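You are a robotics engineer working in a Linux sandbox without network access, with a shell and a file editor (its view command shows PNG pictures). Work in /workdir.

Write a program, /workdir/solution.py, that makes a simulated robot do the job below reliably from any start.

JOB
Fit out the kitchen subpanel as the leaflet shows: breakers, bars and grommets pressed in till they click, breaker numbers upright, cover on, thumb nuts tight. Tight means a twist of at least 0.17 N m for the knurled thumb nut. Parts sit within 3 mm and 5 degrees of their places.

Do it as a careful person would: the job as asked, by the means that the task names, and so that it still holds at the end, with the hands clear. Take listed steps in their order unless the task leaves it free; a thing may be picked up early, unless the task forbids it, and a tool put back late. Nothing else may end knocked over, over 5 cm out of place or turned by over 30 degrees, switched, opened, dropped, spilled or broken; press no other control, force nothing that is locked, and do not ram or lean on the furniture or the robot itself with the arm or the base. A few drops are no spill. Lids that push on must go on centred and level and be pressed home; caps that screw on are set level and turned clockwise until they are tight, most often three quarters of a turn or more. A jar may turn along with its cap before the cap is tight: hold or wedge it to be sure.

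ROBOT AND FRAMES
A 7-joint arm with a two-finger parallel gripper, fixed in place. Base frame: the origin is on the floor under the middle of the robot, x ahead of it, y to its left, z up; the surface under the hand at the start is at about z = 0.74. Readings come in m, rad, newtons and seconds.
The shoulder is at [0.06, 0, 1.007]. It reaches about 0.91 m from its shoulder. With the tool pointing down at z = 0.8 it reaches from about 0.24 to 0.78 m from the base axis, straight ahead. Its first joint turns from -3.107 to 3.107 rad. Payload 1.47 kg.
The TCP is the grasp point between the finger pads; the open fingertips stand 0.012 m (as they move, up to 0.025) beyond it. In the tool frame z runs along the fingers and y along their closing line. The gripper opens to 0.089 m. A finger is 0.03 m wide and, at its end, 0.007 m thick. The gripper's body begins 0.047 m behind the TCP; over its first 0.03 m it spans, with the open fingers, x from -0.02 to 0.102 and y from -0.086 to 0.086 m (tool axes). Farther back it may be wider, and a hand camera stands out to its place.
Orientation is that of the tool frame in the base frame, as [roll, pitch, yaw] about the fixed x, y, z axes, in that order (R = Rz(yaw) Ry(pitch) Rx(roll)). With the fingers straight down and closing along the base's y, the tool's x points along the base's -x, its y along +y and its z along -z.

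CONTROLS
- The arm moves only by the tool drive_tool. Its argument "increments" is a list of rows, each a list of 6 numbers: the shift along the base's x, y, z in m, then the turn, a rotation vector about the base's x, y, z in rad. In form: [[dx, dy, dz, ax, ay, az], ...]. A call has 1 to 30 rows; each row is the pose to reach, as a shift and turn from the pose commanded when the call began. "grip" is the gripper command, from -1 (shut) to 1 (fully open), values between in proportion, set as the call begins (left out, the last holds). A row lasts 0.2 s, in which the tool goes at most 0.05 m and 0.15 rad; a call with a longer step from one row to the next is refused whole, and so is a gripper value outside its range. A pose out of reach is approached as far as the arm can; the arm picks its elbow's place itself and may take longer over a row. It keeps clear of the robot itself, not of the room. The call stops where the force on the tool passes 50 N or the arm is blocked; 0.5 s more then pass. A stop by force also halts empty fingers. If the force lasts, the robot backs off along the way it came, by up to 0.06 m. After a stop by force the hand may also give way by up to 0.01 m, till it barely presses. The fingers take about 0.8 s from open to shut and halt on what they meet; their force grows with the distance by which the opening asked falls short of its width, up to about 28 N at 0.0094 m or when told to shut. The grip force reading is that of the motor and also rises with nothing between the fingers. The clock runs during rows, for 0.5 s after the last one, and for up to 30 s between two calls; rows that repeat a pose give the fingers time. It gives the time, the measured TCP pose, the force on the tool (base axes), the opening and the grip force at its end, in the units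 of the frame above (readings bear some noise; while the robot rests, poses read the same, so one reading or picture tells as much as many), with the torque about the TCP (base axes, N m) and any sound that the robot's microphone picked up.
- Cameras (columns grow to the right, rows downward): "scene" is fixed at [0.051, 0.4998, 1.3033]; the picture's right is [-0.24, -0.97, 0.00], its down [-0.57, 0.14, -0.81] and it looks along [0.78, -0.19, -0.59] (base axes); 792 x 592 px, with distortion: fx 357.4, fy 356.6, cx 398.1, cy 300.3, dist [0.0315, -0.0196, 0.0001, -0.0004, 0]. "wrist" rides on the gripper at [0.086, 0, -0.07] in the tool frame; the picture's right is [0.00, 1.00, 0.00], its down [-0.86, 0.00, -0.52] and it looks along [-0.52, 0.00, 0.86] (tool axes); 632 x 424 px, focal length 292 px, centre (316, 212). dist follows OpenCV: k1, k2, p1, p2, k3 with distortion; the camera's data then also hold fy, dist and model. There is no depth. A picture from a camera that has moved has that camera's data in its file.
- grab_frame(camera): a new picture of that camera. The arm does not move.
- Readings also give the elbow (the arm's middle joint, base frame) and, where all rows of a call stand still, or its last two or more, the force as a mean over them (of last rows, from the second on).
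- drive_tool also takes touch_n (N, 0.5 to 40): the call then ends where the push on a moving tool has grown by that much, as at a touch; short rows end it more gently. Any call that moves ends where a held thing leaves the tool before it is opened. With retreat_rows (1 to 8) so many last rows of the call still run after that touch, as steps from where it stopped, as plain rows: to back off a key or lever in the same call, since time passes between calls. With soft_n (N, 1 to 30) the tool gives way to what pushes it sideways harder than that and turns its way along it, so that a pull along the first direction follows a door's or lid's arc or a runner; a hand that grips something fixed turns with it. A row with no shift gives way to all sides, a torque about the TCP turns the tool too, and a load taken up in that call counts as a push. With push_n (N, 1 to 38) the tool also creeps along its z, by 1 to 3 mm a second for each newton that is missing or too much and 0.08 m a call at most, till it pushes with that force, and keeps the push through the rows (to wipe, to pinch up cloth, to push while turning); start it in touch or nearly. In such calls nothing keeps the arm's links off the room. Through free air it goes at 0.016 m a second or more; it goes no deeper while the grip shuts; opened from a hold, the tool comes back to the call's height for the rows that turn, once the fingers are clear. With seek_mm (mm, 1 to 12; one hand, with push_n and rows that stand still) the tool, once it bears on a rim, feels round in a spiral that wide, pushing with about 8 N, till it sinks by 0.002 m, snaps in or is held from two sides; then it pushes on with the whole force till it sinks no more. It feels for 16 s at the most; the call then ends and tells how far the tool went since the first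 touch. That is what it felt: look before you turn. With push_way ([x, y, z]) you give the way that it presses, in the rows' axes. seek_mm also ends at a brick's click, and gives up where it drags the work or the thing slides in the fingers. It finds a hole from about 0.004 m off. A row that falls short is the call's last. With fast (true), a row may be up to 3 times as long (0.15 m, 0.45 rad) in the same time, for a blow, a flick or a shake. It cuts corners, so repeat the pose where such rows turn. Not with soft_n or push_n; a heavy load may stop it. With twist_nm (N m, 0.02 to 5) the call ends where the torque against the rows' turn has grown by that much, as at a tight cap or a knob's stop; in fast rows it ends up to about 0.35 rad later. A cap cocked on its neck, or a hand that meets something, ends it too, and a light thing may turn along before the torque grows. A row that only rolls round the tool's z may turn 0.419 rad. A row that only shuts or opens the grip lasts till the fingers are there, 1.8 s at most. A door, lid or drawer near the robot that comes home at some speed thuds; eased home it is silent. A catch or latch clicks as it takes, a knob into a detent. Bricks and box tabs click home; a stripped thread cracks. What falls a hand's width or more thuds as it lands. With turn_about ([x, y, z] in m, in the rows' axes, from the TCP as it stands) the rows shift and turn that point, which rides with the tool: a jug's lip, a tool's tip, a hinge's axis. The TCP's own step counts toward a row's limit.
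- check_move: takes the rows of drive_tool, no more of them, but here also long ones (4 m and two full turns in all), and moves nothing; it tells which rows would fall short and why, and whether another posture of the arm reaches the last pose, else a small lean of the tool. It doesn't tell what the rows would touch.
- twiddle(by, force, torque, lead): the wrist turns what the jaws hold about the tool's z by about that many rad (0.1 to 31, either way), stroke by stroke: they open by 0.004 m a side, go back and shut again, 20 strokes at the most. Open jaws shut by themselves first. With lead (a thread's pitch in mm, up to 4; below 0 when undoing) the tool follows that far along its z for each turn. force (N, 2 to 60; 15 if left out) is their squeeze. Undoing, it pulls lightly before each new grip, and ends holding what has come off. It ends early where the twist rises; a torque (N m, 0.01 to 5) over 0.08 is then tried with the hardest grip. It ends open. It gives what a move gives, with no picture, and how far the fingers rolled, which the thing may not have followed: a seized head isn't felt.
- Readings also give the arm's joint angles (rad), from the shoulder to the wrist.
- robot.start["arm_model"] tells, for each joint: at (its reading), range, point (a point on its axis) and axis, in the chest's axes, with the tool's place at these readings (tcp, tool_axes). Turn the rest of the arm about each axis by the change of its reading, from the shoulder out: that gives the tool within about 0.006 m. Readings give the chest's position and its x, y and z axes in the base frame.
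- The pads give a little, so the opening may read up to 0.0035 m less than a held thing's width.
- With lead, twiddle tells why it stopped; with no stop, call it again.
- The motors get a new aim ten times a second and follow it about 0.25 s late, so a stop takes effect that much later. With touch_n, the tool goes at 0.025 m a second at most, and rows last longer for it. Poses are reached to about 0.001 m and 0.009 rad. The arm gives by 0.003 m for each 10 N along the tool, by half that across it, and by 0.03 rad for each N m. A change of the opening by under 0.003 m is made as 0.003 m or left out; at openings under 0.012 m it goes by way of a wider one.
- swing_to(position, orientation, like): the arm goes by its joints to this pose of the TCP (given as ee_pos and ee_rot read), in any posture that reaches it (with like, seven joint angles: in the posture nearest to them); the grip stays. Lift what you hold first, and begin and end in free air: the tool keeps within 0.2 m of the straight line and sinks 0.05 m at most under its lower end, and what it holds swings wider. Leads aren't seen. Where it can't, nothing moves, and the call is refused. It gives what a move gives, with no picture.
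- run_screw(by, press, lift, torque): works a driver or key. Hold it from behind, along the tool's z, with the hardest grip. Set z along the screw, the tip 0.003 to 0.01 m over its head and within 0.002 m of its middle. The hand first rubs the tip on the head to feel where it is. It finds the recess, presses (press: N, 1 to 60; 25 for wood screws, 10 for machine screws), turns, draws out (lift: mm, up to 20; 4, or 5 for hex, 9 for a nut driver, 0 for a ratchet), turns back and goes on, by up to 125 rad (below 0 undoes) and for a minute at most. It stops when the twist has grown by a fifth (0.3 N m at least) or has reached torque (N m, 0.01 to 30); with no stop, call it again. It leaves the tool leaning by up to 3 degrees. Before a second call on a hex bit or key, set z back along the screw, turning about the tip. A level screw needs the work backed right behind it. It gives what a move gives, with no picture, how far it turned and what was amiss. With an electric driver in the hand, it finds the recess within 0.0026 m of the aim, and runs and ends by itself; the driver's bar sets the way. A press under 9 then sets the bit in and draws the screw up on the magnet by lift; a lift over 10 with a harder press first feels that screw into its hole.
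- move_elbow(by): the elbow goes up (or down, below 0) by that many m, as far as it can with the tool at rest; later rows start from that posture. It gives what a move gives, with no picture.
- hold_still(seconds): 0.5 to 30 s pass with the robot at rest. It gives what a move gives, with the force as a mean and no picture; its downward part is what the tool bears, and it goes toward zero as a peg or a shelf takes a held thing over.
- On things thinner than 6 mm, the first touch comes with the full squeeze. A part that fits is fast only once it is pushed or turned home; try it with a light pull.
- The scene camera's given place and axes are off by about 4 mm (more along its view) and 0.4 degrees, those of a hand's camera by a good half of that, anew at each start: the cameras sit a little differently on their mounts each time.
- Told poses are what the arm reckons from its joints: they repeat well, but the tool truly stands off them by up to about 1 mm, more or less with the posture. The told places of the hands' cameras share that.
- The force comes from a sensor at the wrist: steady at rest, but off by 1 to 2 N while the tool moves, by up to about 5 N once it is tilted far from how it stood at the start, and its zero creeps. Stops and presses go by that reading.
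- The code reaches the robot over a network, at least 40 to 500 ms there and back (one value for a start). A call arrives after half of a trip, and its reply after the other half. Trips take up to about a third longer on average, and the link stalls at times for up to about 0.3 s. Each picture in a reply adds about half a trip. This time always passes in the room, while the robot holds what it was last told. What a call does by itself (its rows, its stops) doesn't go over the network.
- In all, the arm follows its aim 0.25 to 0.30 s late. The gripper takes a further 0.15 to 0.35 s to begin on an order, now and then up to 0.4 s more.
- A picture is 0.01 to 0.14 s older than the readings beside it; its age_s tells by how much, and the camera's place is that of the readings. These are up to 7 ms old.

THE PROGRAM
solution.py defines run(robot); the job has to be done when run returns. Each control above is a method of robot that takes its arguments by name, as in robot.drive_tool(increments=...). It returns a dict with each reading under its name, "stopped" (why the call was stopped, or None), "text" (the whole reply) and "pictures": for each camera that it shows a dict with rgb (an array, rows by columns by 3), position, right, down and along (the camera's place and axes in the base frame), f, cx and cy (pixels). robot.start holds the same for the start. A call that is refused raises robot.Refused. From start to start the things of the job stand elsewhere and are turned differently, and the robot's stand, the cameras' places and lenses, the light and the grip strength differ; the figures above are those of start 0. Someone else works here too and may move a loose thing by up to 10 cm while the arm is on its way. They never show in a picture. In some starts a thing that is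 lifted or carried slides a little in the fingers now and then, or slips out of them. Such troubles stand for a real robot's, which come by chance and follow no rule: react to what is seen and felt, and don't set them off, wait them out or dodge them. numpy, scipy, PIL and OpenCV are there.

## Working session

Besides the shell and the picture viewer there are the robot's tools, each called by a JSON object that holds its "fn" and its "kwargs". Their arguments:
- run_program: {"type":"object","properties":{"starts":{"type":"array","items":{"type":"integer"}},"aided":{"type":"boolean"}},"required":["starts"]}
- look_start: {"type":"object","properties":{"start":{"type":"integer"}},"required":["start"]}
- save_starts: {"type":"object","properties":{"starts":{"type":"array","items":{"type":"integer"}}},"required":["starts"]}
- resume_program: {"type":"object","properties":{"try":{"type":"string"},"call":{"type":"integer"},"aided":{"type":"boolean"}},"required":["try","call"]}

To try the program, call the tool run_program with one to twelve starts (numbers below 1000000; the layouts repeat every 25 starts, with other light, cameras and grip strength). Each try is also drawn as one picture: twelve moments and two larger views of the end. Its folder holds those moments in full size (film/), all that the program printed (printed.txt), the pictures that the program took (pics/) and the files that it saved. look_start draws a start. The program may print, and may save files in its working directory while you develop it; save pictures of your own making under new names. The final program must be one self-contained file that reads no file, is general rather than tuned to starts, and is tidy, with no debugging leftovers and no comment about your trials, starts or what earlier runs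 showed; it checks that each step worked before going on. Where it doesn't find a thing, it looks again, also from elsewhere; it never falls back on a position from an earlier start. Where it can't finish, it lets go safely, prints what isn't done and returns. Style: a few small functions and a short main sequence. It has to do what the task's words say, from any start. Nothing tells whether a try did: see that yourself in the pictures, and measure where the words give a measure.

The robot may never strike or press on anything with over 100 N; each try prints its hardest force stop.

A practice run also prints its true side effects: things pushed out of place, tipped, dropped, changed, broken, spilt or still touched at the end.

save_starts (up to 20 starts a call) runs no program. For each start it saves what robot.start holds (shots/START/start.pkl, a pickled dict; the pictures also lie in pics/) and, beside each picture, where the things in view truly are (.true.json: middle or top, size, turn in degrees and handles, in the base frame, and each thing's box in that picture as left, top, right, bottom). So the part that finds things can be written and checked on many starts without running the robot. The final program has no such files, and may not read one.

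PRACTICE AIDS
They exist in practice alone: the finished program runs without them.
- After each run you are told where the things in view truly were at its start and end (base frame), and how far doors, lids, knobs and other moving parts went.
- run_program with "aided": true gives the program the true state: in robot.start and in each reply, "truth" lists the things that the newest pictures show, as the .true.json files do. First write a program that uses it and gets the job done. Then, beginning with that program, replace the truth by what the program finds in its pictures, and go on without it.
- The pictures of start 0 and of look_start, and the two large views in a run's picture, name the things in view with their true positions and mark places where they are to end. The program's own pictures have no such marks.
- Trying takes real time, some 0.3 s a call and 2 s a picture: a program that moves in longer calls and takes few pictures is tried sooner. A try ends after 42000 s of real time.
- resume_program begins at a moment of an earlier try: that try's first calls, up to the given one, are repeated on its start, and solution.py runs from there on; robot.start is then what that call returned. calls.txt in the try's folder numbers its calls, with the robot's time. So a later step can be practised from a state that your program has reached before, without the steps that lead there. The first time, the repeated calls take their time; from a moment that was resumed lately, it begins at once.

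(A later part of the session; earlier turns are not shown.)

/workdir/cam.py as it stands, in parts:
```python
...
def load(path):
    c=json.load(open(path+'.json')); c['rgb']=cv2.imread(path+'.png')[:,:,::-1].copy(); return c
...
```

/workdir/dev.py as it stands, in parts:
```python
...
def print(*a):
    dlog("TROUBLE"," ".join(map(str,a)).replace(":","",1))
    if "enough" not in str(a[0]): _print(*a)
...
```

View /workdir/v/a.png

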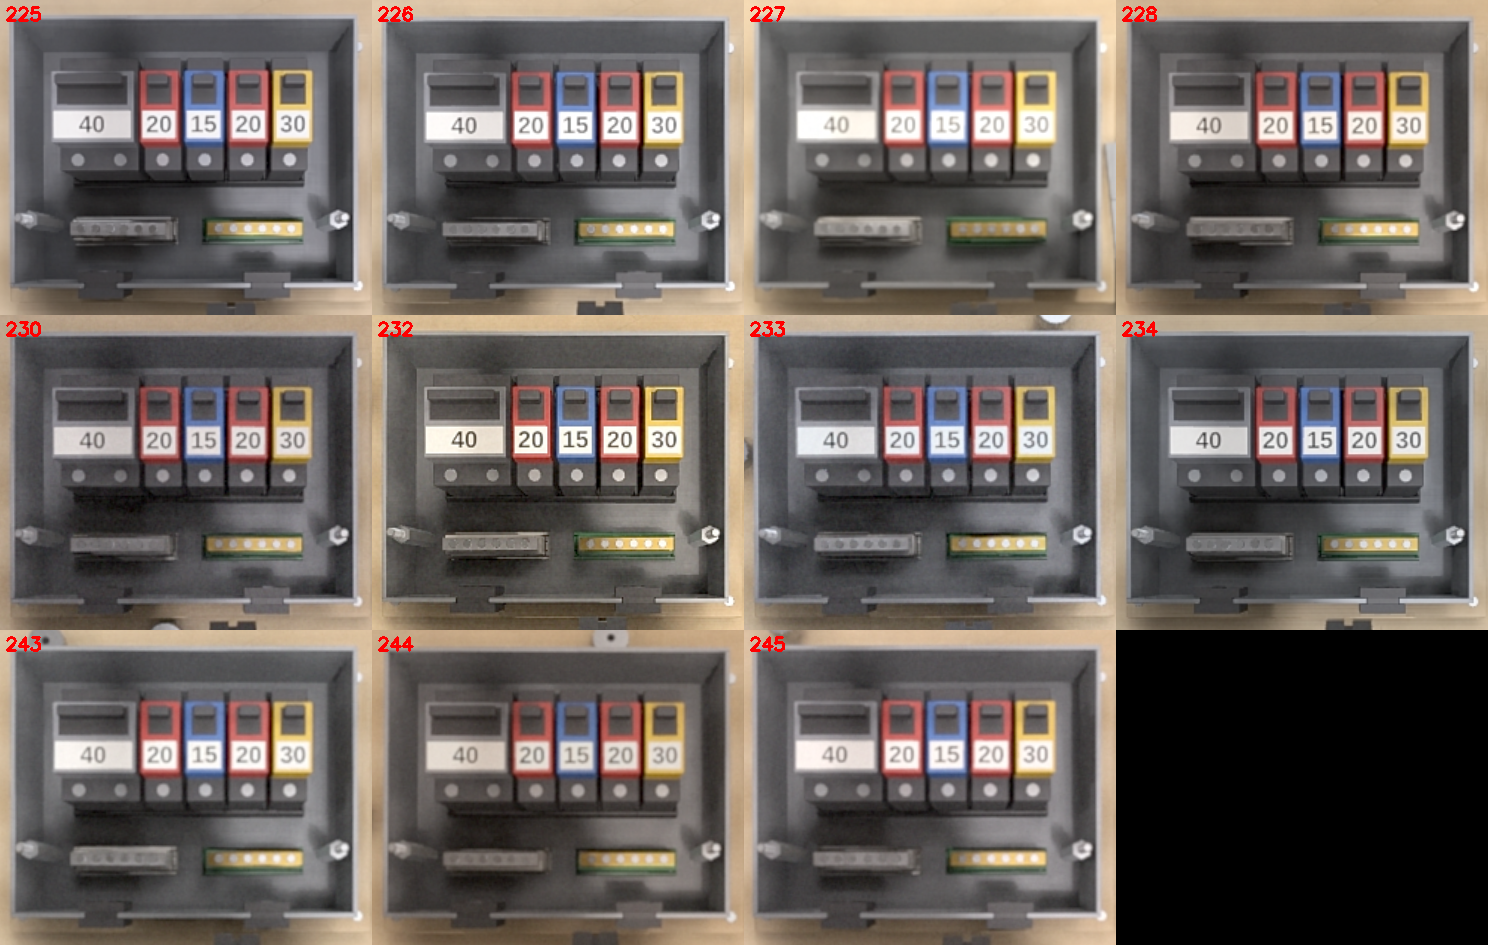

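```bash
cd /workdir; ls runs/023_start229; cat runs/023_start229/printed.txt; wc -l runs/023_start229/calls.txt; ls runs/023_start229/pics | wc -l; ls runs/023_start229/film; cat fv.py
```

```text
calls.txt
film
film.png
pics
printed.txt
solution.py
left red breaker: it slipped out of the fingers
green bar: something is in the way of the fingers
left grommet: it slipped out of the fingers
left grommet: the grip missed
left grommet: the grip missed
left grommet: it slipped out of the fingers
left grommet: the grip missed
right grommet: it was not found
right grommet: it is not where it was
right grommet: it was not found
right grommet: there is no way to take it
right grommet: there is no way to take it
right grommet: there is no way to take it
right grommet: there is no way to take it
right grommet: there is no way to take it
Stopping: the right grommet could not be fitted. Not done: right grommet, cover, left nut, right nut.
635 runs/023_start229/calls.txt
342
00_0s.png
01_67s.png
02_108s.png
03_185s.png
04_259s.png
05_403s.png
06_562s.png
07_836s.png
08_983s.png
09_1249s.png
10_1477s.png
11_1755s.png
# views and bench state from a run without dev log
from lib import *
def fviews(d,mount=np.eye(4),only=None,opening=0,tint=None):
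    V={}
    for f in sorted(glob.glob(d+'/pics/*_wrist.png')):
        n=int(f.split('/')[-1].split('_')[0])
        if n==0 or (only is not None and n not in only): continue
        p=json.load(open(f[:-3]+'json')); p['rgb']=cv2.imread(f)[:,:,::-1]
        v=View(p,mount,None,tint); V[n]=View(p,mount,(hand_shape(opening),v.told@inverse(CAMERA)),tint)
    return V
def fbench(run,k=7):
    d=glob.glob('runs/'+run)[0]; s=int(d.split('start')[1]); ids=sorted(int(f.split('/')[-1].split('_')[0]) for f in glob.glob(d+'/pics/*_wrist.png'))[1:k+1]
    b=Bench(Fake(start_of(s))); v=fviews(d,only=ids[:1])[ids[0]]; b.tint=tones(v.rgb)[1][1:]; vs=list(fviews(d,only=ids,tint=b.tint).values())
    b.panel=glimpse_panel(v)[1]; frames=[moved(b.panel,turn=Z*yaw) for yaw in np.radians(np.arange(-9,10,3))]
    b.panel=best_of(confirm([v],PANEL,f,(),sliding(5*MM,.03)) for _,f in match(v,PANEL,frames,.06,())[:3])[1]
    b.find_leaflet(vs[0]); b.panel,b.mount=calibrate(vs,b.panel)
    for v in vs: v.mount(b.mount)
    b.take_stock(vs); return b,d
def fit_upto(b,n):
    for p in b.parts[:n]: p.frame,p.lost,p.fitted=b.panel@p.seat,False,True
loc=lambda b,f:None if f is None else (((inverse(b.panel)@f)[:3,3]*1e3).round(1).tolist(),Rotation.from_matrix((inverse(b.panel)@f)[:3,:3]).as_euler('zxy',degrees=True).round().tolist())
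```

View /workdir/runs/023_start229/film.png

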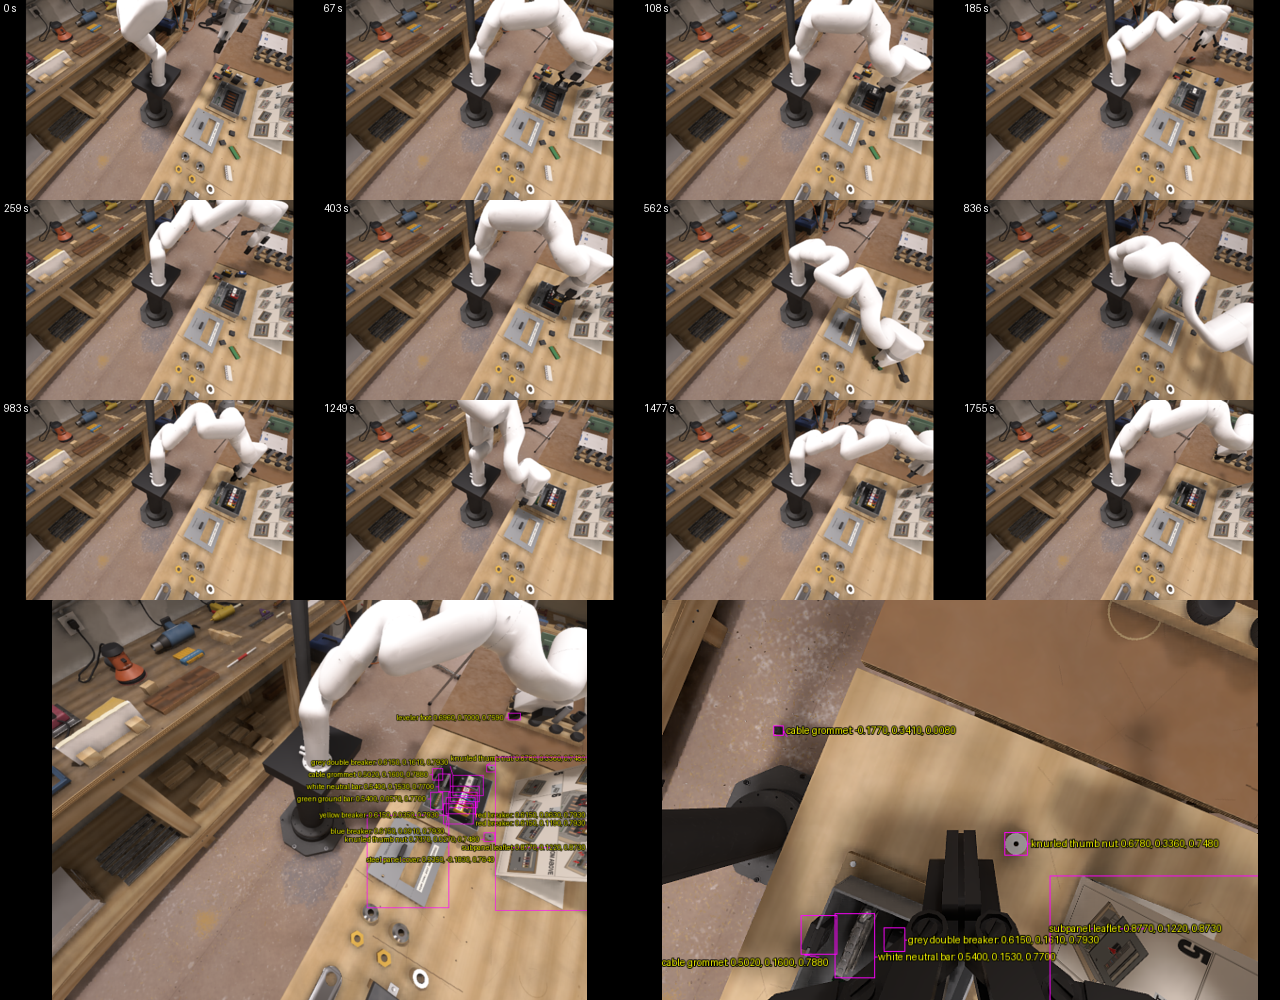

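```bash
cd /workdir; cat p6_job.py
```

```text
# ---------------------------------------------------------------- handling parts

TIGHT, PITCH = 0.24, 1 * MM
# Shifts (x, y) to try, one after the other, when a part lands on the rim of its place.
NUDGES = MM * np.array([(0, 0), (0.7, 0), (-0.7, 0), (1.4, 0), (-1.4, 0), (0.3, 0.9), (-0.3, -0.9),
                        (1, -0.9), (-1, 0.9), (2.2, 0), (-2.2, 0), (0, 1.8), (0, -1.8),
                        (1.2, 1.8), (-1.2, -1.8), (-1.2, 1.8), (1.2, -1.8), (0, 3), (0, -3)])


def sight(bench, part):
    """Fixes the part's pose from close by. The cover is sought widely, as its long edges also fit when it has slid."""
    view, others, shape = bench.snap(), bench.things(part), part.shape
    score, frame = confirm([view], shape, part.frame, others, floating(MM, 0.03) if part.astray else sliding())
    score += 0.1 if part.astray else 0.03
    if shape is COVER or not part.astray:
        fresh = recognise(view, shape, bench.level(part, part.middle), 0.115 if shape is COVER else 0.015, others)
        if fresh[0] > score:
            (score, frame), part.astray = fresh, False
    if score < FAINT:
        part.lost = True
        raise Trouble("it is not where it was")
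    part.frame = fit([view], shape, frame, floating(2 * MM, 0.02), others)[1] if shape is COVER else frame


def approach(bench, move, planner):
    """Brings the open hand over the part, looks, and gives the move to make from there."""
    for _ in range(3):
        bench.travel(move.start)
        bench.arm.jaws(WIDEST)
        sight(bench, move.part)
        move = planner(bench, move.part)
        if not move:
            raise Trouble("there is no room for the fingers")
        if np.abs(move.start - bench.arm.joints).max() < 0.15:
            return move
    bench.travel(move.start)
    return move


def grasp(bench, move):
    """Goes down and shuts the fingers on the part."""
    arm, part = bench.arm, move.part
    left = arm.lower(part.frame @ move.grip, 6, up=part.frame[:3, :3] @ move.up, grip=grip_value(move.width + SLACK))
    if left > (6 if part.astray else 3) * MM:
        part.lost = True
        raise Trouble("something is in the way of the fingers")
    arm.jaws(0)
    least = 0.8 * move.width - 2 * MM if move.final else min(move.width - 5 * MM, 9 * MM)
    if not arm.holding or not least < arm.opening < move.width + SLACK * (1 if part.astray else 0.4):
        part.lost = True
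        raise Trouble("the grip missed")


def pick(bench, move):
    """Grips the part and lifts it; carefully, if it lies where it may be caught."""
    arm, part = bench.arm, move.part
    grasp(bench, move)
    if arm.rise(HOVER + 0.01, **({"touch_n": 18} if part.astray else {})) and arm.holding:
        arm.lower(part.frame @ move.grip, 3)
        part.lost = True
        raise Trouble("it is caught")
    bench.held, bench.grip, arm.sounds = part, move.grip, ""
    bench.check_hold()


def gauge(bench):
    """Fixes how the part sits in the fingers, and gives the view."""
    view, shape = bench.snap(), bench.held.shape
    tool = view.told @ inverse(CAMERA)
    frame, axes = tool @ inverse(bench.grip), np.kron(np.eye(2), tool[:3, :3])
    if shape is NUT:
        axes *= [1, 1, 0.3, 0, 0, 0]
    firm = fit([view], shape, frame, axes * [1.2 * MM, 0.5 * MM, 0.6 * MM, 0.003, 0.012, 0.005])
    score, slid = fit([view], shape, frame, axes * [3 * MM, 0.5 * MM, 4 * MM, 0.003, 0.09, 0.005])
    bench.grip = inverse(best_of([firm, (score - 0.04, slid)])[1]) @ tool
    return view


def carry(bench, move):
    """Takes the part over its goal, and gives the view from there."""
    bench.travel(move.end)
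    bench.arm.follow([bench.arm.aim])
    bench.check_hold()
    return gauge(bench)


def let_go(bench, frame, slack):
    """Opens the fingers on a part that rests at the frame, and draws them clear."""
    bench.held.frame, bench.held.astray, bench.held = frame, False, None
    bench.arm.jaws(bench.arm.opening + slack)
    bench.arm.rise(HOVER)


def set_down(bench, frame):
    """Stands the held part on the bench. Unless it meets the bench as expected, it has to be found anew."""
    part = bench.held
    left = bench.arm.lower(moved(frame @ bench.grip, -10 * MM * Z), 3, 16 * MM)
    bench.check_hold()
    part.lost = part.astray or abs(left - 10 * MM) > 4 * MM
    let_go(bench, frame, SLACK)


def enter(bench, seat):
    """Lowers the held part into its place, feeling round if it lands on the rim and pushing on if it
    rubs part way in. Gives the tool's pose for the seat."""
    arm, part = bench.arm, bench.held
    pace = MM if part.shape is COVER else 2 * MM
    for x, y in NUDGES:
        goal = seat @ pose((x, y, 0)) @ bench.grip
        left = arm.lower(moved(goal, -2 * MM * Z), 3, part.entry + 8 * MM, pace) - 2 * MM
        if part.depth <= left < part.entry - 2 * MM and part.shape is not COVER:
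            left = arm.lower(moved(goal, -4 * MM * Z), 9, part.entry + 8 * MM, pace) - 4 * MM
        bench.check_hold()
        if arm.opening < 0.8 * part.width - 2 * MM:
            raise Trouble("it has slid in the fingers")
        if left < part.depth:
            return goal
        arm.rise(4 * MM)
    raise Trouble("it does not go into its place")


def press_home(arm):
    """Pushes down till the part clicks, aiming a little inward since the arm springs outward."""
    inward = np.r_[(arm.points[0] - arm.tool[:3, 3])[:2], 0]
    stroke = 0.036 * (0.15 * inward / norm(inward) - Z)
    for force in (22, 32, 40):
        if "snap" not in arm.sounds:
            arm.follow(steps(arm.aim, moved(arm.aim, stroke), 1.5 * MM), touch_n=force)
    if "snap" not in arm.sounds:
        raise Trouble("it did not click")


def tighten(bench, goal):
    """Screws the held nut down its stud, with the hand set true over it after every two turns."""
    arm = bench.arm
    height = arm.lower(moved(goal, -2 * MM * Z), 6, 0.03, MM) - 2 * MM
    for _ in range(8):
        reply = arm.call("twiddle", by=4 * np.pi, force=20, torque=TIGHT, lead=PITCH / MM)
        arm.aim = arm.tool
        height -= PITCH * float(reply.get("fingers rolled", 0)) / (2 * np.pi)
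        if "twist" in (reply["stopped"] or "") and height < 5 * MM:
            return
        if arm.holding:
            arm.jaws(arm.opening + SLACK)
        roll = offset(goal, arm.tool)[5]
        arm.follow([moved(goal, max(height, 0) * Z, roll * Z)] * 2)
    raise Trouble("it does not come tight")


def insert(bench, move, view):
    """Fits the held part, going by where the view shows the panel, and lets go of it."""
    arm, part = bench.arm, bench.held
    others = bench.things()[1:] + [(part.shape, arm.tool @ inverse(bench.grip))]
    _, panel = fit([view], PANEL, bench.panel, np.diag([0.7 * MM, 0.7 * MM, 0.4 * MM, 0.001, 0.001, 0.002]), others)
    seat = panel @ inverse(bench.panel) @ move.goal
    if part.shape is NUT:
        tighten(bench, enter(bench, seat))
    elif part.shape is COVER:
        goal = enter(bench, seat)
        arm.lower(moved(goal, -6 * MM * Z), 10, 0.03, MM)
    else:
        enter(bench, seat)
        press_home(arm)
    let_go(bench, move.goal, 7 * MM)
    part.fitted = True


def back_off(bench, move):
    """Draws the hand clear after a failed move, and puts back what it still holds."""
    arm = bench.arm
    if not bench.held and arm.opening > 5 * MM and move.part.lost:
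        arm.jaws(arm.opening + SLACK)
    arm.rise(HOVER)
    if bench.held:
        bench.check_hold()
        bench.travel(move.start)
        set_down(bench, move.part.frame)


def handle(bench, move):
    """Takes a part and fits it or sets it down. Should the part need another move, that will differ."""
    bench.shunned += [move.start, move.end]
    try:
        pick(bench, move)
        view = carry(bench, move)
        if move.final:
            insert(bench, move, view)
        else:
            set_down(bench, move.goal)
    except Trouble:
        back_off(bench, move)
        raise


def fit_in_place(bench, move):
    """Grips a lodged part and fits it without lifting it, as it may already have caught."""
    try:
        bench.travel(move.start)
        view = bench.snap()
        grasp(bench, move)
        bench.held, bench.grip = move.part, move.grip
        insert(bench, move, view)
    except Trouble:
        bench.held, move.part.lost = None, True
        back_off(bench, move)
        raise


def push(bench, part, start, tool, stroke):
    """Slides the part along with the shut fingers."""
    arm = bench.arm
    arm.jaws(0)
    bench.travel(start)
    part.lost = True
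    bench.shunned.append(start)
    if arm.lower(tool, 4) < 3 * MM:
        arm.follow(steps(tool, moved(tool, stroke), 8 * MM), touch_n=10)
    arm.rise(HOVER)


def advance(bench, part):
    """Does one thing that brings the part nearer to being fitted."""
    if part.lodged:
        fit_in_place(bench, plan_in_place(bench, part))
    elif move := plan(bench, part):
        handle(bench, approach(bench, move, plan))
    elif stroke := plan_push(bench, part):
        push(bench, part, *stroke)
    else:
        handle(bench, approach(bench, plan_room(bench, part), plan_shift))


def install(bench, part):
    """Works on the part till it is fitted, or till so many tries in a row have failed that more will not help."""
    bench.shunned, failures = [], 0
    for _ in range(25):
        try:
            if part.lost or failures:
                bench.find(part, SEEN if failures < 2 else FAINT)
            advance(bench, part)
            failures = 0
        except Trouble as trouble:
            print(f"{part.name}: {trouble}")
            failures += 1
        if part.fitted:
            return bench.record_panel()
        if bench.held or failures == 8:
            break
    raise Trouble(f"the {part.name} could not be fitted")
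```

```bash
cd /workdir; head -5 runs/023_start229/calls.txt | cut -c1-400; sed -n 250,460p runs/023_start229/calls.txt | cut -c1-130
```

```text
1 1.9 s drive_tool
2 6.8 s swing_to
3 6.9 s grab_frame
4 9.8 s swing_to
5 9.8 s grab_frame
250 528.1 s drive_tool
251 529.4 s drive_tool
252 531.0 s drive_tool
253 532.4 s drive_tool
254 534.1 s swing_to
255 535.1 s swing_to
256 538.8 s swing_to
257 538.9 s grab_frame
258 543.9 s swing_to
259 544.0 s grab_frame
260 546.0 s swing_to
261 548.4 s swing_to
262 548.5 s grab_frame
263 554.2 s swing_to
264 556.1 s drive_tool
265 556.2 s grab_frame
266 562.1 s drive_tool
267 563.9 s drive_tool
268 565.4 s drive_tool
269 567.4 s swing_to
270 568.4 s drive_tool
271 568.5 s grab_frame
272 573.9 s drive_tool
273 575.1 s drive_tool
274 576.5 s drive_tool
275 578.1 s swing_to
276 579.6 s swing_to
277 580.7 s swing_to
278 582.4 s drive_tool
279 582.5 s grab_frame
280 587.5 s drive_tool
281 589.3 s drive_tool
282 590.7 s drive_tool
283 592.7 s swing_to
284 594.6 s swing_to
285 596.5 s swing_to
286 598.1 s drive_tool
287 598.2 s grab_frame
288 603.2 s drive_tool
289 604.4 s drive_tool
290 605.9 s drive_tool
291 607.6 s swing_to
292 608.9 s swing_to
293 610.8 s swing_to
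294 611.8 s drive_tool
295 611.9 s grab_frame
296 617.3 s drive_tool
297 618.8 s drive_tool
298 620.2 s drive_tool
299 621.9 s swing_to
300 623.4 s swing_to
301 624.3 s swing_to
302 625.1 s drive_tool
303 625.2 s grab_frame
304 630.6 s drive_tool
305 633.2 s drive_tool
306 636.5 s drive_tool
307 638.1 s drive_tool
308 639.5 s drive_tool
309 640.8 s drive_tool
310 643.8 s swing_to
311 643.9 s grab_frame
312 647.3 s swing_to
313 649.1 s drive_tool
314 649.2 s grab_frame
315 654.7 s drive_tool
316 656.2 s drive_tool
317 657.8 s drive_tool
318 660.2 s swing_to
319 661.4 s swing_to
320 662.8 s swing_to
321 664.4 s drive_tool
322 664.5 s grab_frame
323 669.6 s drive_tool
324 670.9 s drive_tool
325 672.3 s drive_tool
326 674.6 s swing_to
327 676.1 s swing_to
328 677.1 s swing_to
329 678.5 s drive_tool
330 678.6 s grab_frame
331 683.4 s drive_tool
332 684.9 s drive_tool
333 686.5 s drive_tool
334 688.5 s swing_to
335 689.7 s drive_tool
336 690.6 s drive_tool
337 693.4 s swing_to
338 696.2 s swing_to
339 696.3 s grab_frame
340 701.2 s swing_to
341 701.3 s grab_frame
342 704.3 s swing_to
343 706.9 s swing_to
344 707.1 s grab_frame
345 720.6 s grab_frame
346 720.9 s grab_frame
347 727.7 s swing_to
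348 729.5 s swing_to
349 729.6 s grab_frame
350 742.2 s swing_to
351 742.3 s grab_frame
352 746.6 s swing_to
353 746.7 s grab_frame
354 754.9 s swing_to
355 756.7 s drive_tool
356 756.8 s grab_frame
357 761.7 s drive_tool
358 763.5 s drive_tool
359 764.9 s drive_tool
360 765.8 s drive_tool
361 771.0 s swing_to
362 771.1 s grab_frame
363 775.9 s swing_to
364 776.0 s grab_frame
365 778.2 s swing_to
366 780.0 s swing_to
367 780.2 s grab_frame
368 794.2 s swing_to
369 794.3 s grab_frame
370 798.8 s swing_to
371 798.9 s grab_frame
372 806.9 s swing_to
373 808.1 s swing_to
374 809.4 s swing_to
375 811.2 s drive_tool
376 811.3 s grab_frame
377 816.6 s drive_tool
378 818.3 s drive_tool
379 819.7 s drive_tool
380 820.5 s drive_tool
381 821.9 s swing_to
382 823.4 s swing_to
383 824.5 s swing_to
384 824.6 s grab_frame
385 830.0 s swing_to
386 830.0 s grab_frame
387 833.3 s swing_to
388 836.4 s swing_to
389 836.5 s grab_frame
390 846.0 s swing_to
391 847.8 s drive_tool
392 848.0 s grab_frame
393 853.4 s drive_tool
394 855.4 s drive_tool
395 856.6 s drive_tool
396 858.5 s drive_tool
397 859.4 s drive_tool
398 861.2 s swing_to
399 863.6 s swing_to
400 863.7 s grab_frame
401 869.4 s swing_to
402 869.5 s grab_frame
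403 871.6 s swing_to
404 873.5 s swing_to
405 873.6 s grab_frame
406 878.2 s swing_to
407 879.8 s swing_to
408 881.6 s drive_tool
409 881.7 s grab_frame
410 887.5 s drive_tool
411 889.2 s drive_tool
412 890.6 s drive_tool
413 891.4 s drive_tool
414 893.0 s swing_to
415 894.5 s swing_to
416 895.6 s swing_to
417 895.7 s grab_frame
418 900.7 s swing_to
419 900.8 s grab_frame
420 903.5 s swing_to
421 903.6 s grab_frame
422 910.5 s swing_to
423 912.4 s drive_tool
424 912.5 s grab_frame
425 918.0 s drive_tool
426 919.8 s drive_tool
427 921.2 s drive_tool
428 923.5 s swing_to
429 924.9 s swing_to
430 926.2 s swing_to
431 927.8 s drive_tool
432 927.9 s grab_frame
433 933.0 s drive_tool
434 934.5 s drive_tool
435 936.0 s drive_tool
436 937.6 s swing_to
437 938.8 s swing_to
438 941.8 s swing_to
439 943.4 s drive_tool
440 943.5 s grab_frame
441 945.8 s swing_to
442 946.6 s drive_tool
443 946.7 s grab_frame
444 951.9 s drive_tool
445 953.6 s drive_tool
446 955.1 s drive_tool
447 956.6 s swing_to
448 957.7 s swing_to
449 961.3 s swing_to
450 962.1 s drive_tool
451 962.2 s grab_frame
452 967.3 s drive_tool
453 968.8 s drive_tool
454 970.2 s drive_tool
455 971.7 s swing_to
456 973.9 s swing_to
457 975.4 s swing_to
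458 976.9 s drive_tool
459 977.0 s grab_frame
460 981.8 s drive_tool
```

```bash
cd /workdir; export OMP_NUM_THREADS=1 OPENBLAS_NUM_THREADS=1; cat sv.py; ls runs/023_start229/pics | head -12; cat runs/023_start229/pics/$(ls runs/023_start229/pics | grep wrist.json | sed -n 50p); python3 - <<'E'
import glob,json
fs=sorted(glob.glob('runs/023_start229/pics/*.json'),key=lambda f:int(f.split('/')[-1].split('_')[0]))
g=[l.split() for l in open('runs/023_start229/calls.txt') if 'grab_frame' in l]
print(len(fs),len(g))
fs=[f for f in fs if not f.split('/')[-1].startswith('000')]
for f,c in zip(fs,g):
    if 540<float(c[1])<1260:
        p=json.load(open(f)); print(c[0],c[1],f.split('/')[-1],[round(x,3) for x in p['position']],[round(x,2) for x in p['along']])
E
```

```text
from lib import *
o=[]
for a in sys.argv[1:]:
    d,i=a.split(':'); ids=[int(k) for k in i.split(',')]; V,L=run_views(glob.glob(f'runs/{d}')[0],only=ids)
    for k in ids:
        im=bgr(V[k],g=.7); cv2.putText(im,str(k),(5,20),0,.6,(0,255,0),2); o.append(im)
sheet(o,3)
000_scene.json
000_scene.png
000_wrist.json
000_wrist.png
004_wrist.json
004_wrist.png
006_wrist.json
006_wrist.png
009_wrist.json
009_wrist.png
011_wrist.json
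011_wrist.png
{"position": [0.5399, 0.2394, 0.9426], "right": [1.0, 0.0032, -0.0015], "down": [0.0034, -0.8564, 0.5163], "along": [0.0003, -0.5163, -0.8564], "f": 292.2, "cx": 316.0, "cy": 212.0, "age_s": 0.106}171 169
259 544.0 300_wrist.json [0.59, 0.036, 0.95] [-0.27, 0.11, -0.96]
262 548.5 303_wrist.json [0.62, -0.341, 1.023] [0.36, 0.37, -0.85]
265 556.2 306_wrist.json [0.813, -0.306, 0.942] [-0.21, 0.18, -0.96]
271 568.5 313_wrist.json [0.801, -0.295, 0.943] [-0.28, 0.0, -0.96]
279 582.5 321_wrist.json [0.741, -0.174, 0.855] [-0.0, -0.92, -0.4]
287 598.2 330_wrist.json [0.525, 0.392, 0.956] [-0.35, 0.2, -0.91]
295 611.9 338_wrist.json [0.543, 0.479, 0.927] [-0.26, -0.45, -0.85]
303 625.2 347_wrist.json [0.54, 0.143, 0.943] [0.0, -0.52, -0.86]
311 643.9 355_wrist.json [0.52, 0.076, 1.09] [0.0, -0.0, -1.0]
314 649.2 358_wrist.json [0.728, -0.141, 0.917] [-0.37, -0.36, -0.85]
322 664.5 367_wrist.json [0.428, 0.346, 0.918] [0.52, 0.0, -0.86]
330 678.6 375_wrist.json [0.521, 0.471, 0.861] [-0.0, -0.91, -0.41]
339 696.3 385_wrist.json [0.502, 0.113, 0.949] [0.0, 0.29, -0.96]
341 701.3 387_wrist.json [0.521, 0.205, 0.949] [-0.11, -0.27, -0.96]
344 707.1 390_wrist.json [0.526, 0.386, 1.071] [0.0, -0.0, -1.0]
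345 720.6 391_wrist.json [0.526, 0.385, 1.071] [0.0, -0.0, -1.0]
346 720.9 392_wrist.json [0.526, 0.385, 1.071] [0.0, -0.0, -1.0]
349 729.6 395_wrist.json [0.52, 0.077, 1.092] [0.01, -0.0, -1.0]
351 742.3 398_wrist.json [0.536, 0.128, 0.973] [0.2, 0.21, -0.96]
353 746.7 400_wrist.json [0.615, 0.18, 0.973] [-0.27, -0.11, -0.96]
356 756.8 403_wrist.json [0.592, 0.097, 1.005] [-0.09, 0.31, -0.95]
362 771.1 409_wrist.json [0.416, 0.161, 0.933] [0.51, -0.0, -0.86]
364 776.0 411_wrist.json [0.55, 0.161, 0.949] [-0.29, -0.0, -0.96]
367 780.2 414_wrist.json [0.561, 0.158, 1.07] [-0.0, -0.0, -1.0]
369 794.3 417_wrist.json [0.371, 0.115, 0.959] [0.11, 0.27, -0.96]
371 798.9 419_wrist.json [0.437, 0.212, 0.959] [-0.21, -0.2, -0.96]
376 811.3 424_wrist.json [0.67, -0.14, 0.96] [0.28, 0.24, -0.93]
384 824.6 432_wrist.json [0.483, 0.205, 0.949] [0.11, -0.27, -0.96]
386 830.0 434_wrist.json [0.52, 0.117, 0.949] [-0.11, 0.26, -0.96]
389 836.5 438_wrist.json [0.672, -0.137, 1.071] [-0.0, 0.0, -1.0]
392 848.0 441_wrist.json [0.695, -0.121, 0.955] [0.01, 0.02, -1.0]
400 863.7 449_wrist.json [0.469, 0.126, 0.949] [0.2, 0.21, -0.96]
402 869.5 451_wrist.json [0.536, 0.194, 0.949] [-0.21, -0.2, -0.96]
405 873.6 454_wrist.json [0.645, -0.019, 1.056] [0.2, -0.21, -0.96]
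409 881.7 459_wrist.json [0.682, -0.142, 0.96] [0.32, 0.19, -0.93]
417 895.7 467_wrist.json [0.502, 0.209, 0.949] [0.0, -0.29, -0.96]
419 900.8 469_wrist.json [0.521, 0.117, 0.949] [-0.12, 0.27, -0.96]
421 903.6 471_wrist.json [0.685, -0.139, 1.07] [-0.0, 0.0, -1.0]
424 912.5 474_wrist.json [0.649, -0.133, 0.92] [0.51, 0.1, -0.86]
432 927.9 482_wrist.json [0.617, 0.261, 0.92] [-0.26, 0.45, -0.85]
440 943.5 491_wrist.json [0.581, 0.451, 0.86] [0.0, -0.91, -0.4]
443 946.7 494_wrist.json [0.556, 0.445, 0.861] [0.19, -0.9, -0.4]
451 962.2 502_wrist.json [0.565, 0.353, 0.96] [0.2, -0.35, -0.92]
459 977.0 510_wrist.json [0.654, 0.368, 0.928] [-0.45, -0.26, -0.86]
465 987.7 517_wrist.json [0.502, 0.246, 0.962] [0.0, -0.52, -0.86]
473 1007.1 525_wrist.json [0.52, 0.075, 1.09] [-0.0, -0.0, -1.0]
476 1011.6 528_wrist.json [0.468, 0.016, 0.948] [0.2, 0.21, -0.96]
478 1016.8 530_wrist.json [0.536, 0.084, 0.949] [-0.2, -0.2, -0.96]
480 1019.5 532_wrist.json [0.483, 0.075, 1.071] [0.0, 0.0, -1.0]
482 1033.8 534_wrist.json [0.521, 0.075, 1.09] [-0.0, 0.0, -1.0]
484 1042.8 537_wrist.json [0.535, 0.154, 0.951] [-0.0, -0.29, -0.96]
486 1047.8 539_wrist.json [0.554, 0.06, 0.95] [-0.11, 0.27, -0.96]
488 1061.9 541_wrist.json [0.711, -0.123, 1.079] [-0.0, 0.0, -1.0]
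490 1084.7 543_wrist.json [0.343, -0.112, 0.957] [0.27, 0.11, -0.96]
492 1089.4 545_wrist.json [0.454, -0.113, 0.957] [-0.26, 0.11, -0.96]
494 1100.7 548_wrist.json [0.59, 0.106, 1.071] [0.0, -0.0, -1.0]
496 1113.0 550_wrist.json [0.539, 0.386, 1.07] [0.0, 0.0, -1.0]
497 1130.1 551_wrist.json [0.54, 0.385, 1.07] [0.0, 0.0, -1.0]
498 1130.5 552_wrist.json [0.54, 0.385, 1.07] [0.0, 0.0, -1.0]
501 1140.6 555_wrist.json [0.701, 0.218, 0.972] [0.27, 0.66, -0.7]
504 1154.6 558_wrist.json [0.54, -0.173, 1.07] [0.0, -0.0, -1.0]
506 1172.7 561_wrist.json [0.368, -0.228, 0.954] [0.11, 0.27, -0.96]
508 1178.5 563_wrist.json [0.433, -0.132, 0.954] [-0.21, -0.2, -0.96]
511 1188.6 566_wrist.json [0.79, -0.224, 1.07] [0.0, -0.0, -1.0]
514 1204.6 569_wrist.json [0.323, -0.064, 0.931] [0.37, -0.37, -0.85]
516 1208.8 571_wrist.json [0.456, -0.163, 0.953] [-0.27, 0.11, -0.96]
519 1220.7 574_wrist.json [0.484, 0.095, 0.948] [0.11, -0.27, -0.96]
521 1226.2 576_wrist.json [0.521, 0.005, 0.949] [-0.11, 0.27, -0.96]
523 1228.6 578_wrist.json [0.299, -0.138, 1.056] [0.29, 0.0, -0.96]
525 1249.3 581_wrist.json [0.445, 0.003, 0.912] [-0.0, -0.51, -0.86]
527 1254.0 583_wrist.json [0.445, -0.169, 0.912] [-0.0, 0.52, -0.86]
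```

```bash
cd /workdir; cat p4_bench.py
```

```text
# ---------------------------------------------------------------- knowing where things are

CAMERA = pose((0.086, 0, -0.07), Rotation.from_euler("zy", (np.pi / 2, -0.545)).as_matrix())
SURVEY = ((-0.28, -0.05), (-0.33, 0.2), (0.28, -0.05), (0.33, 0.2))
FAINT, SEEN, SURE = 0.4, 0.5, 0.66


def pointing_down(heading, tilt):
    """Tool axes with the camera facing the heading; a tilt of 0.545 makes it look straight down."""
    return pose(turn=Z * heading) @ pose(turn=Y * (np.pi + tilt))


class Bench:
    """The arm, what is known of the things round it, and the part in its hand."""

    def __init__(self, robot):
        self.robot, self.arm, self.parts = robot, Arm(robot), parts_in_order()
        self.panel = self.leaflet = self.tint = self.held = self.grip = self.record = None
        self.mount, self.shunned = np.eye(4), []

    def things(self, but=None, lost=False):
        """(shape, pose) of all that has been seen, and if asked of what has been lost since."""
        known = [(PANEL, self.panel), (RAILS, self.panel), (LEAFLET, self.leaflet)]
        known += [(part.shape, part.frame) for part in self.parts
                  if part not in (but, self.held) and (lost or not part.lost)]
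        return [(shape, frame) for shape, frame in known if frame is not None]

    def obstacles(self, but=None):
        zones = [NEIGHBOURS] + [BEHIND_PANEL] * (self.leaflet is None)
        return self.things(but, lost=True) + [(zone, self.panel) for zone in zones]

    def loose_parts(self):
        return [part for part in self.parts if not part.fitted]

    def carried(self):
        """(shape, pose in the tool's frame) of the hand and of what it holds."""
        load = [(self.held.shape, inverse(self.grip))] if self.held else []
        return [(hand_shape(self.arm.opening), np.eye(4))] + load

    def check_hold(self):
        if self.held and not self.arm.holding:
            self.held.lost, self.held = True, None
            raise Trouble("it slipped out of the fingers")

    def travel(self, joints):
        for least in (0, 0.1, 0.2):
            with contextlib.suppress(Refusal):
                for via in self.arm.route(joints, self.carried(), self.obstacles() + [(LOW_LAYER, self.panel)], least):
                    stopped = self.arm.swing(via)
                    self.check_hold()
                    if stopped:
                        raise Trouble(f"the arm was stopped: {stopped}")
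                return
        raise Trouble("the arm does not get there")

    def on_table(self, x, y, z=0.0):
        return apply(self.panel, np.array([[x, y, z]]))[0]

    def under(self, point):
        return np.r_[point[:2], self.panel[2, 3]]

    def snap(self):
        picture = self.robot.grab_frame(camera="wrist")["pictures"]["wrist"]
        return View(picture, self.mount, (hand_shape(self.arm.opening), self.arm.tool), self.tint)

    def look(self, point, distance, tilt=0.545, heading=None):
        """A picture of the point, from as near to the wanted side as the arm gets."""
        front = np.arctan2(self.panel[1, 0], self.panel[0, 0])
        options = grid(np.arange(16) * np.pi / 8, [-0.25, 0, 0.25, 0.545, 0.8, 1.05], distance * np.array([1, 1.25]))
        tools = np.array([pointing_down(front + yaw, lean) for yaw, lean, _ in options])
        cameras = tools @ CAMERA
        tools[:, :3, 3] = point - options[:, 2:] * cameras[:, :3, 2] - cameras[:, :3, 3]
        joints, good = self.arm.solve(tools)
        good &= self.arm.gaps(joints, self.carried(), self.obstacles() + [(LOW_LAYER, self.panel)]).min(0) > 18 * MM
        cost = np.abs(joints - self.arm.joints).max(1) + 5 * np.abs(options[:, 1] - tilt) + 4 * options[:, 2] / distance
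        if heading is not None:
            cost += 10 * np.abs(np.sin((options[:, 0] - heading) / 2))
        for goal in joints[good][np.argsort(cost[good])][:16:4]:
            with contextlib.suppress(Trouble):
                self.travel(goal)
                break
        return self.snap()

    def find_panel(self):
        """Finds the panel from afar, makes sure of it from above and gives that view."""
        views = [View(picture, self.mount) for picture in self.robot.start["pictures"].values()]
        guesses = [glimpse_panel(view) for view in views]
        for azimuth in (0, 0.8, -0.8, 0):
            guesses.sort(key=lambda item: item[0])
            self.panel = guesses.pop()[1]
            view = self.look(self.on_table(0, 0.02), 0.37, heading=-np.pi / 2)
            frames = [moved(self.panel, turn=Z * yaw) for yaw in np.radians(np.arange(-9, 10, 3))]
            score, panel = best_of(confirm([view], PANEL, frame, (), sliding(5 * MM, 0.03))
                                   for _, frame in match(view, PANEL, frames, 0.06, ())[:3])
            if score > SEEN:
                self.panel, self.tint = panel, tones(view.rgb)[1][1:]
                return view
            other = self.look(np.array([0.5 * np.cos(azimuth), 0.5 * np.sin(azimuth), TABLE]), 0.45)
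            guesses += [glimpse_panel(view), glimpse_panel(other)]
        raise Trouble("the panel was not found")

    def find_leaflet(self, view):
        """Finds the leaflet, and then its sides by where the wood ends, since its printed lines look like edges."""
        frames = [self.panel @ pose(0.19 * Y, Z * yaw) @ pose(turn=-0.37 * X)
                  for yaw in np.radians(np.arange(-16, 17, 2))]
        score, frame = best_of(confirm([view], LEAFLET, frame, self.things(), sliding(6 * MM, 0.02))
                               for _, frame in match(view, LEAFLET, frames, 0.1, self.things())[:3])
        if score > 0.3:
            self.leaflet = max((frame @ pose(shift * MM * X) for shift in range(-30, 31, 2)),
                               key=lambda shifted: outlined(view, LEAFLET, shifted, self.things()))

    def get_bearings(self):
        """Finds the panel, the leaflet and the parts, and how the camera sits on the hand."""
        self.arm.jaws(0)
        views = [self.find_panel()]
        self.find_leaflet(views[0])
        views += [self.look(self.on_table(0, 0, 0.03), 0.22, 0, heading) for heading in (np.pi, 0)]
        views += [self.look(self.on_table(*place), 0.37) for place in SURVEY]
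        self.panel, self.mount = calibrate(views, self.panel)
        for view in views:
            view.mount(self.mount)
        self.take_stock(views)
        self.record_panel()

    def record_panel(self):
        """Keeps a view of the panel as it is now, by which to tell later what has fallen onto it."""
        self.arm.jaws(0)
        view = self.look(self.on_table(0.03, -0.07), 0.35, heading=-np.pi / 2)
        self.record = self.arm.joints, view

    def compare_panel(self):
        self.travel(self.record[0])
        view = self.snap()
        view.compare(self.record[1], self.panel[2, 3] + 30 * MM)
        return view

    def take_stock(self, views):
        """Follows the loose parts that the views show, and searches them for those that are lost."""
        for part in [part for part in self.loose_parts() if not part.lost and not part.astray]:
            others, corners = self.things(part), apply(part.frame, part.shape.corners[0]) + 2 * MM * Z
            score, frame = best_of(confirm([view], part.shape, part.frame, others)
                                   for view in views if view.shown(corners, others).all())
            if frame is not None:
                part.frame, part.lost = frame, score < SEEN
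        scores = {}
        for part in sorted(self.loose_parts(), key=lambda part: (part.shape.key in (GREY, PALE), -part.shape.size)):
            if part.lost:
                scores[part] = self.search(part, views)
        return scores

    def seeds(self, part, views):
        """(place, view) of the patches that may be the part, among what no other thing accounts for."""
        found = [(strength, place, view) for view in views
                 for strength, place in blobs(view, part.shape, self.panel, self.things(part))]
        return [seed[1:] for seed in sorted(found, key=lambda seed: -seed[0])]

    def level(self, part, point):
        """The place under the point on which the part normally lies."""
        return self.under(point) + 12 * MM * Z * (part.shape is COVER)

    def search(self, part, views):
        """Looks in the views for the part, lying flat on the bench. Gives its score."""
        score, frame, tried = 0, None, []
        for place, view in self.seeds(part, views):
            if score < SURE and len(tried) < 10 and sum(norm(place - other) < 0.025 for other in tried) < 3:
                tried.append(place)
                found = recognise(view, part.shape, self.level(part, place), 0.4 * part.shape.size, self.things(part))
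                score, frame = best_of([(score, frame), found])
        if score > SEEN:
            part.frame, part.lost, part.astray = frame, False, False
        return score

    def look_round(self, shape, frame):
        """Close views of the shape at the frame, from two opposite sides."""
        middle, heading = apply(frame, shape.middle[None])[0], self.arm.random.uniform(0, np.pi)
        return [self.look(middle, 0.14 + 0.6 * shape.size, 0.25, heading + turn) for turn in (0, -np.pi)]

    def search_astray(self, part, view, least):
        """Looks in the view for the part, lying anyhow on or against other things, and makes sure from two sides."""
        shape, others = part.shape, self.things(part)
        solids = others + [(BENCH_TOP, self.panel)]
        batches = [guesses_aslant(view, shape, solids)] if shape is COVER else [
            guesses_astray(view, shape, place, others, solids) for place, _ in self.seeds(part, [view])[:2]]
        found = [(*recognise_astray([view], shape, guesses, others, solids), guesses) for guesses in batches]
        score, frame, guesses = best_of(found + [(0, None, [])])
        if score > FAINT:
            guesses = [frame] + [part.frame] * (not part.lost) + guesses
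            score, frame = recognise_astray([view] + self.look_round(shape, frame), shape, guesses, others, solids)
        if score > least:
            self.found_at(part, frame)

    def search_seat(self, part):
        """Whether the lost part has fallen into its own place. A nut rests where the thread begins."""
        seat = self.panel @ part.seat @ pose((7 if part.shape is NUT else 1) * MM * Z)
        freedom = np.diag([0.7 * MM, 0.7 * MM, 1.5 * MM, 0.01, 0.01, 0.01])
        edges, frame = fit(self.look_round(part.shape, seat), part.shape, seat, freedom, self.things(part))
        if edges > 0.47:
            part.frame, part.lost, part.astray = frame, False, False
        return not part.lost

    def found_at(self, part, frame):
        """Notes the part's pose, made exactly flat if it lies about flat on the bench."""
        shape = part.shape
        if shape is NUT:
            frame = frame @ pose(turn=Z * np.arctan2(frame[2, 1], frame[2, 0]))
        levelling = np.cross(frame[:3, :3] @ upward(frame)[0], Z)
        flat = moved(frame @ pose(shape.middle), turn=levelling) @ pose(-shape.middle)
        flat[2, 3] += self.level(part, flat[:3, 3])[2] - apply(flat, shape.corners)[..., 2].min()
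        part.astray = np.abs(apply(flat - frame, shape.corners)[..., 2]).max() > 4 * MM
        part.frame, part.lost = frame if part.astray else flat, False

    def find(self, part, least):
        """Looks in the part's own place (unless it has just been tried there), near by, at the panel, and then
        all over the bench, from ever other sides. A part that lies astray must score at least so much."""
        near = [self.under(self.arm.tool[:3, 3])] + ([part.middle] if part.frame is not None else [])
        self.arm.jaws(0)
        part.lodged = part.lost and not part.lodged and part.shape is not COVER and self.search_seat(part)
        if part.lodged:
            return
        for place in near[:1] + [None] + near[1:] + [self.on_table(*place) for place in ((0, 0), *SURVEY)]:
            if place is None:
                self.search_astray(part, self.compare_panel(), FAINT)
            else:
                view = self.look(place, 0.33, heading=self.arm.random.uniform(-np.pi, np.pi))
                if self.take_stock([view]).get(part, 1) < SURE:
                    self.search_astray(part, view, least)
            if not part.lost:
                return
        raise Trouble("it was not found")
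```

```bash
cd /workdir; export OMP_NUM_THREADS=1 OPENBLAS_NUM_THREADS=1; cat > ps.py <<'E'
# sheet of raw pictures of a run: ps.py RUNDIR cols ids...
import sys,glob,cv2,numpy as np
d=glob.glob('runs/'+sys.argv[1])[0]; cols=int(sys.argv[2]); o=[]
for k in sys.argv[3:]:
    f=glob.glob(f'{d}/pics/{int(k):03d}_*.png')[0]; im=cv2.imread(f); im=cv2.resize(im,(632,424))
    im=(255*(im/255.)**.75).astype(np.uint8); cv2.putText(im,k,(5,20),0,.7,(0,255,0),2); o.append(im)
while len(o)%cols: o.append(np.zeros_like(o[0]))
cv2.imwrite('v/a.png',np.vstack([np.hstack(o[i:i+cols]) for i in range(0,len(o),cols)]))
E
python3 ps.py 023_start229 3 355 358 367 375 385 387 390 391 395
```

```text
(no output)
```

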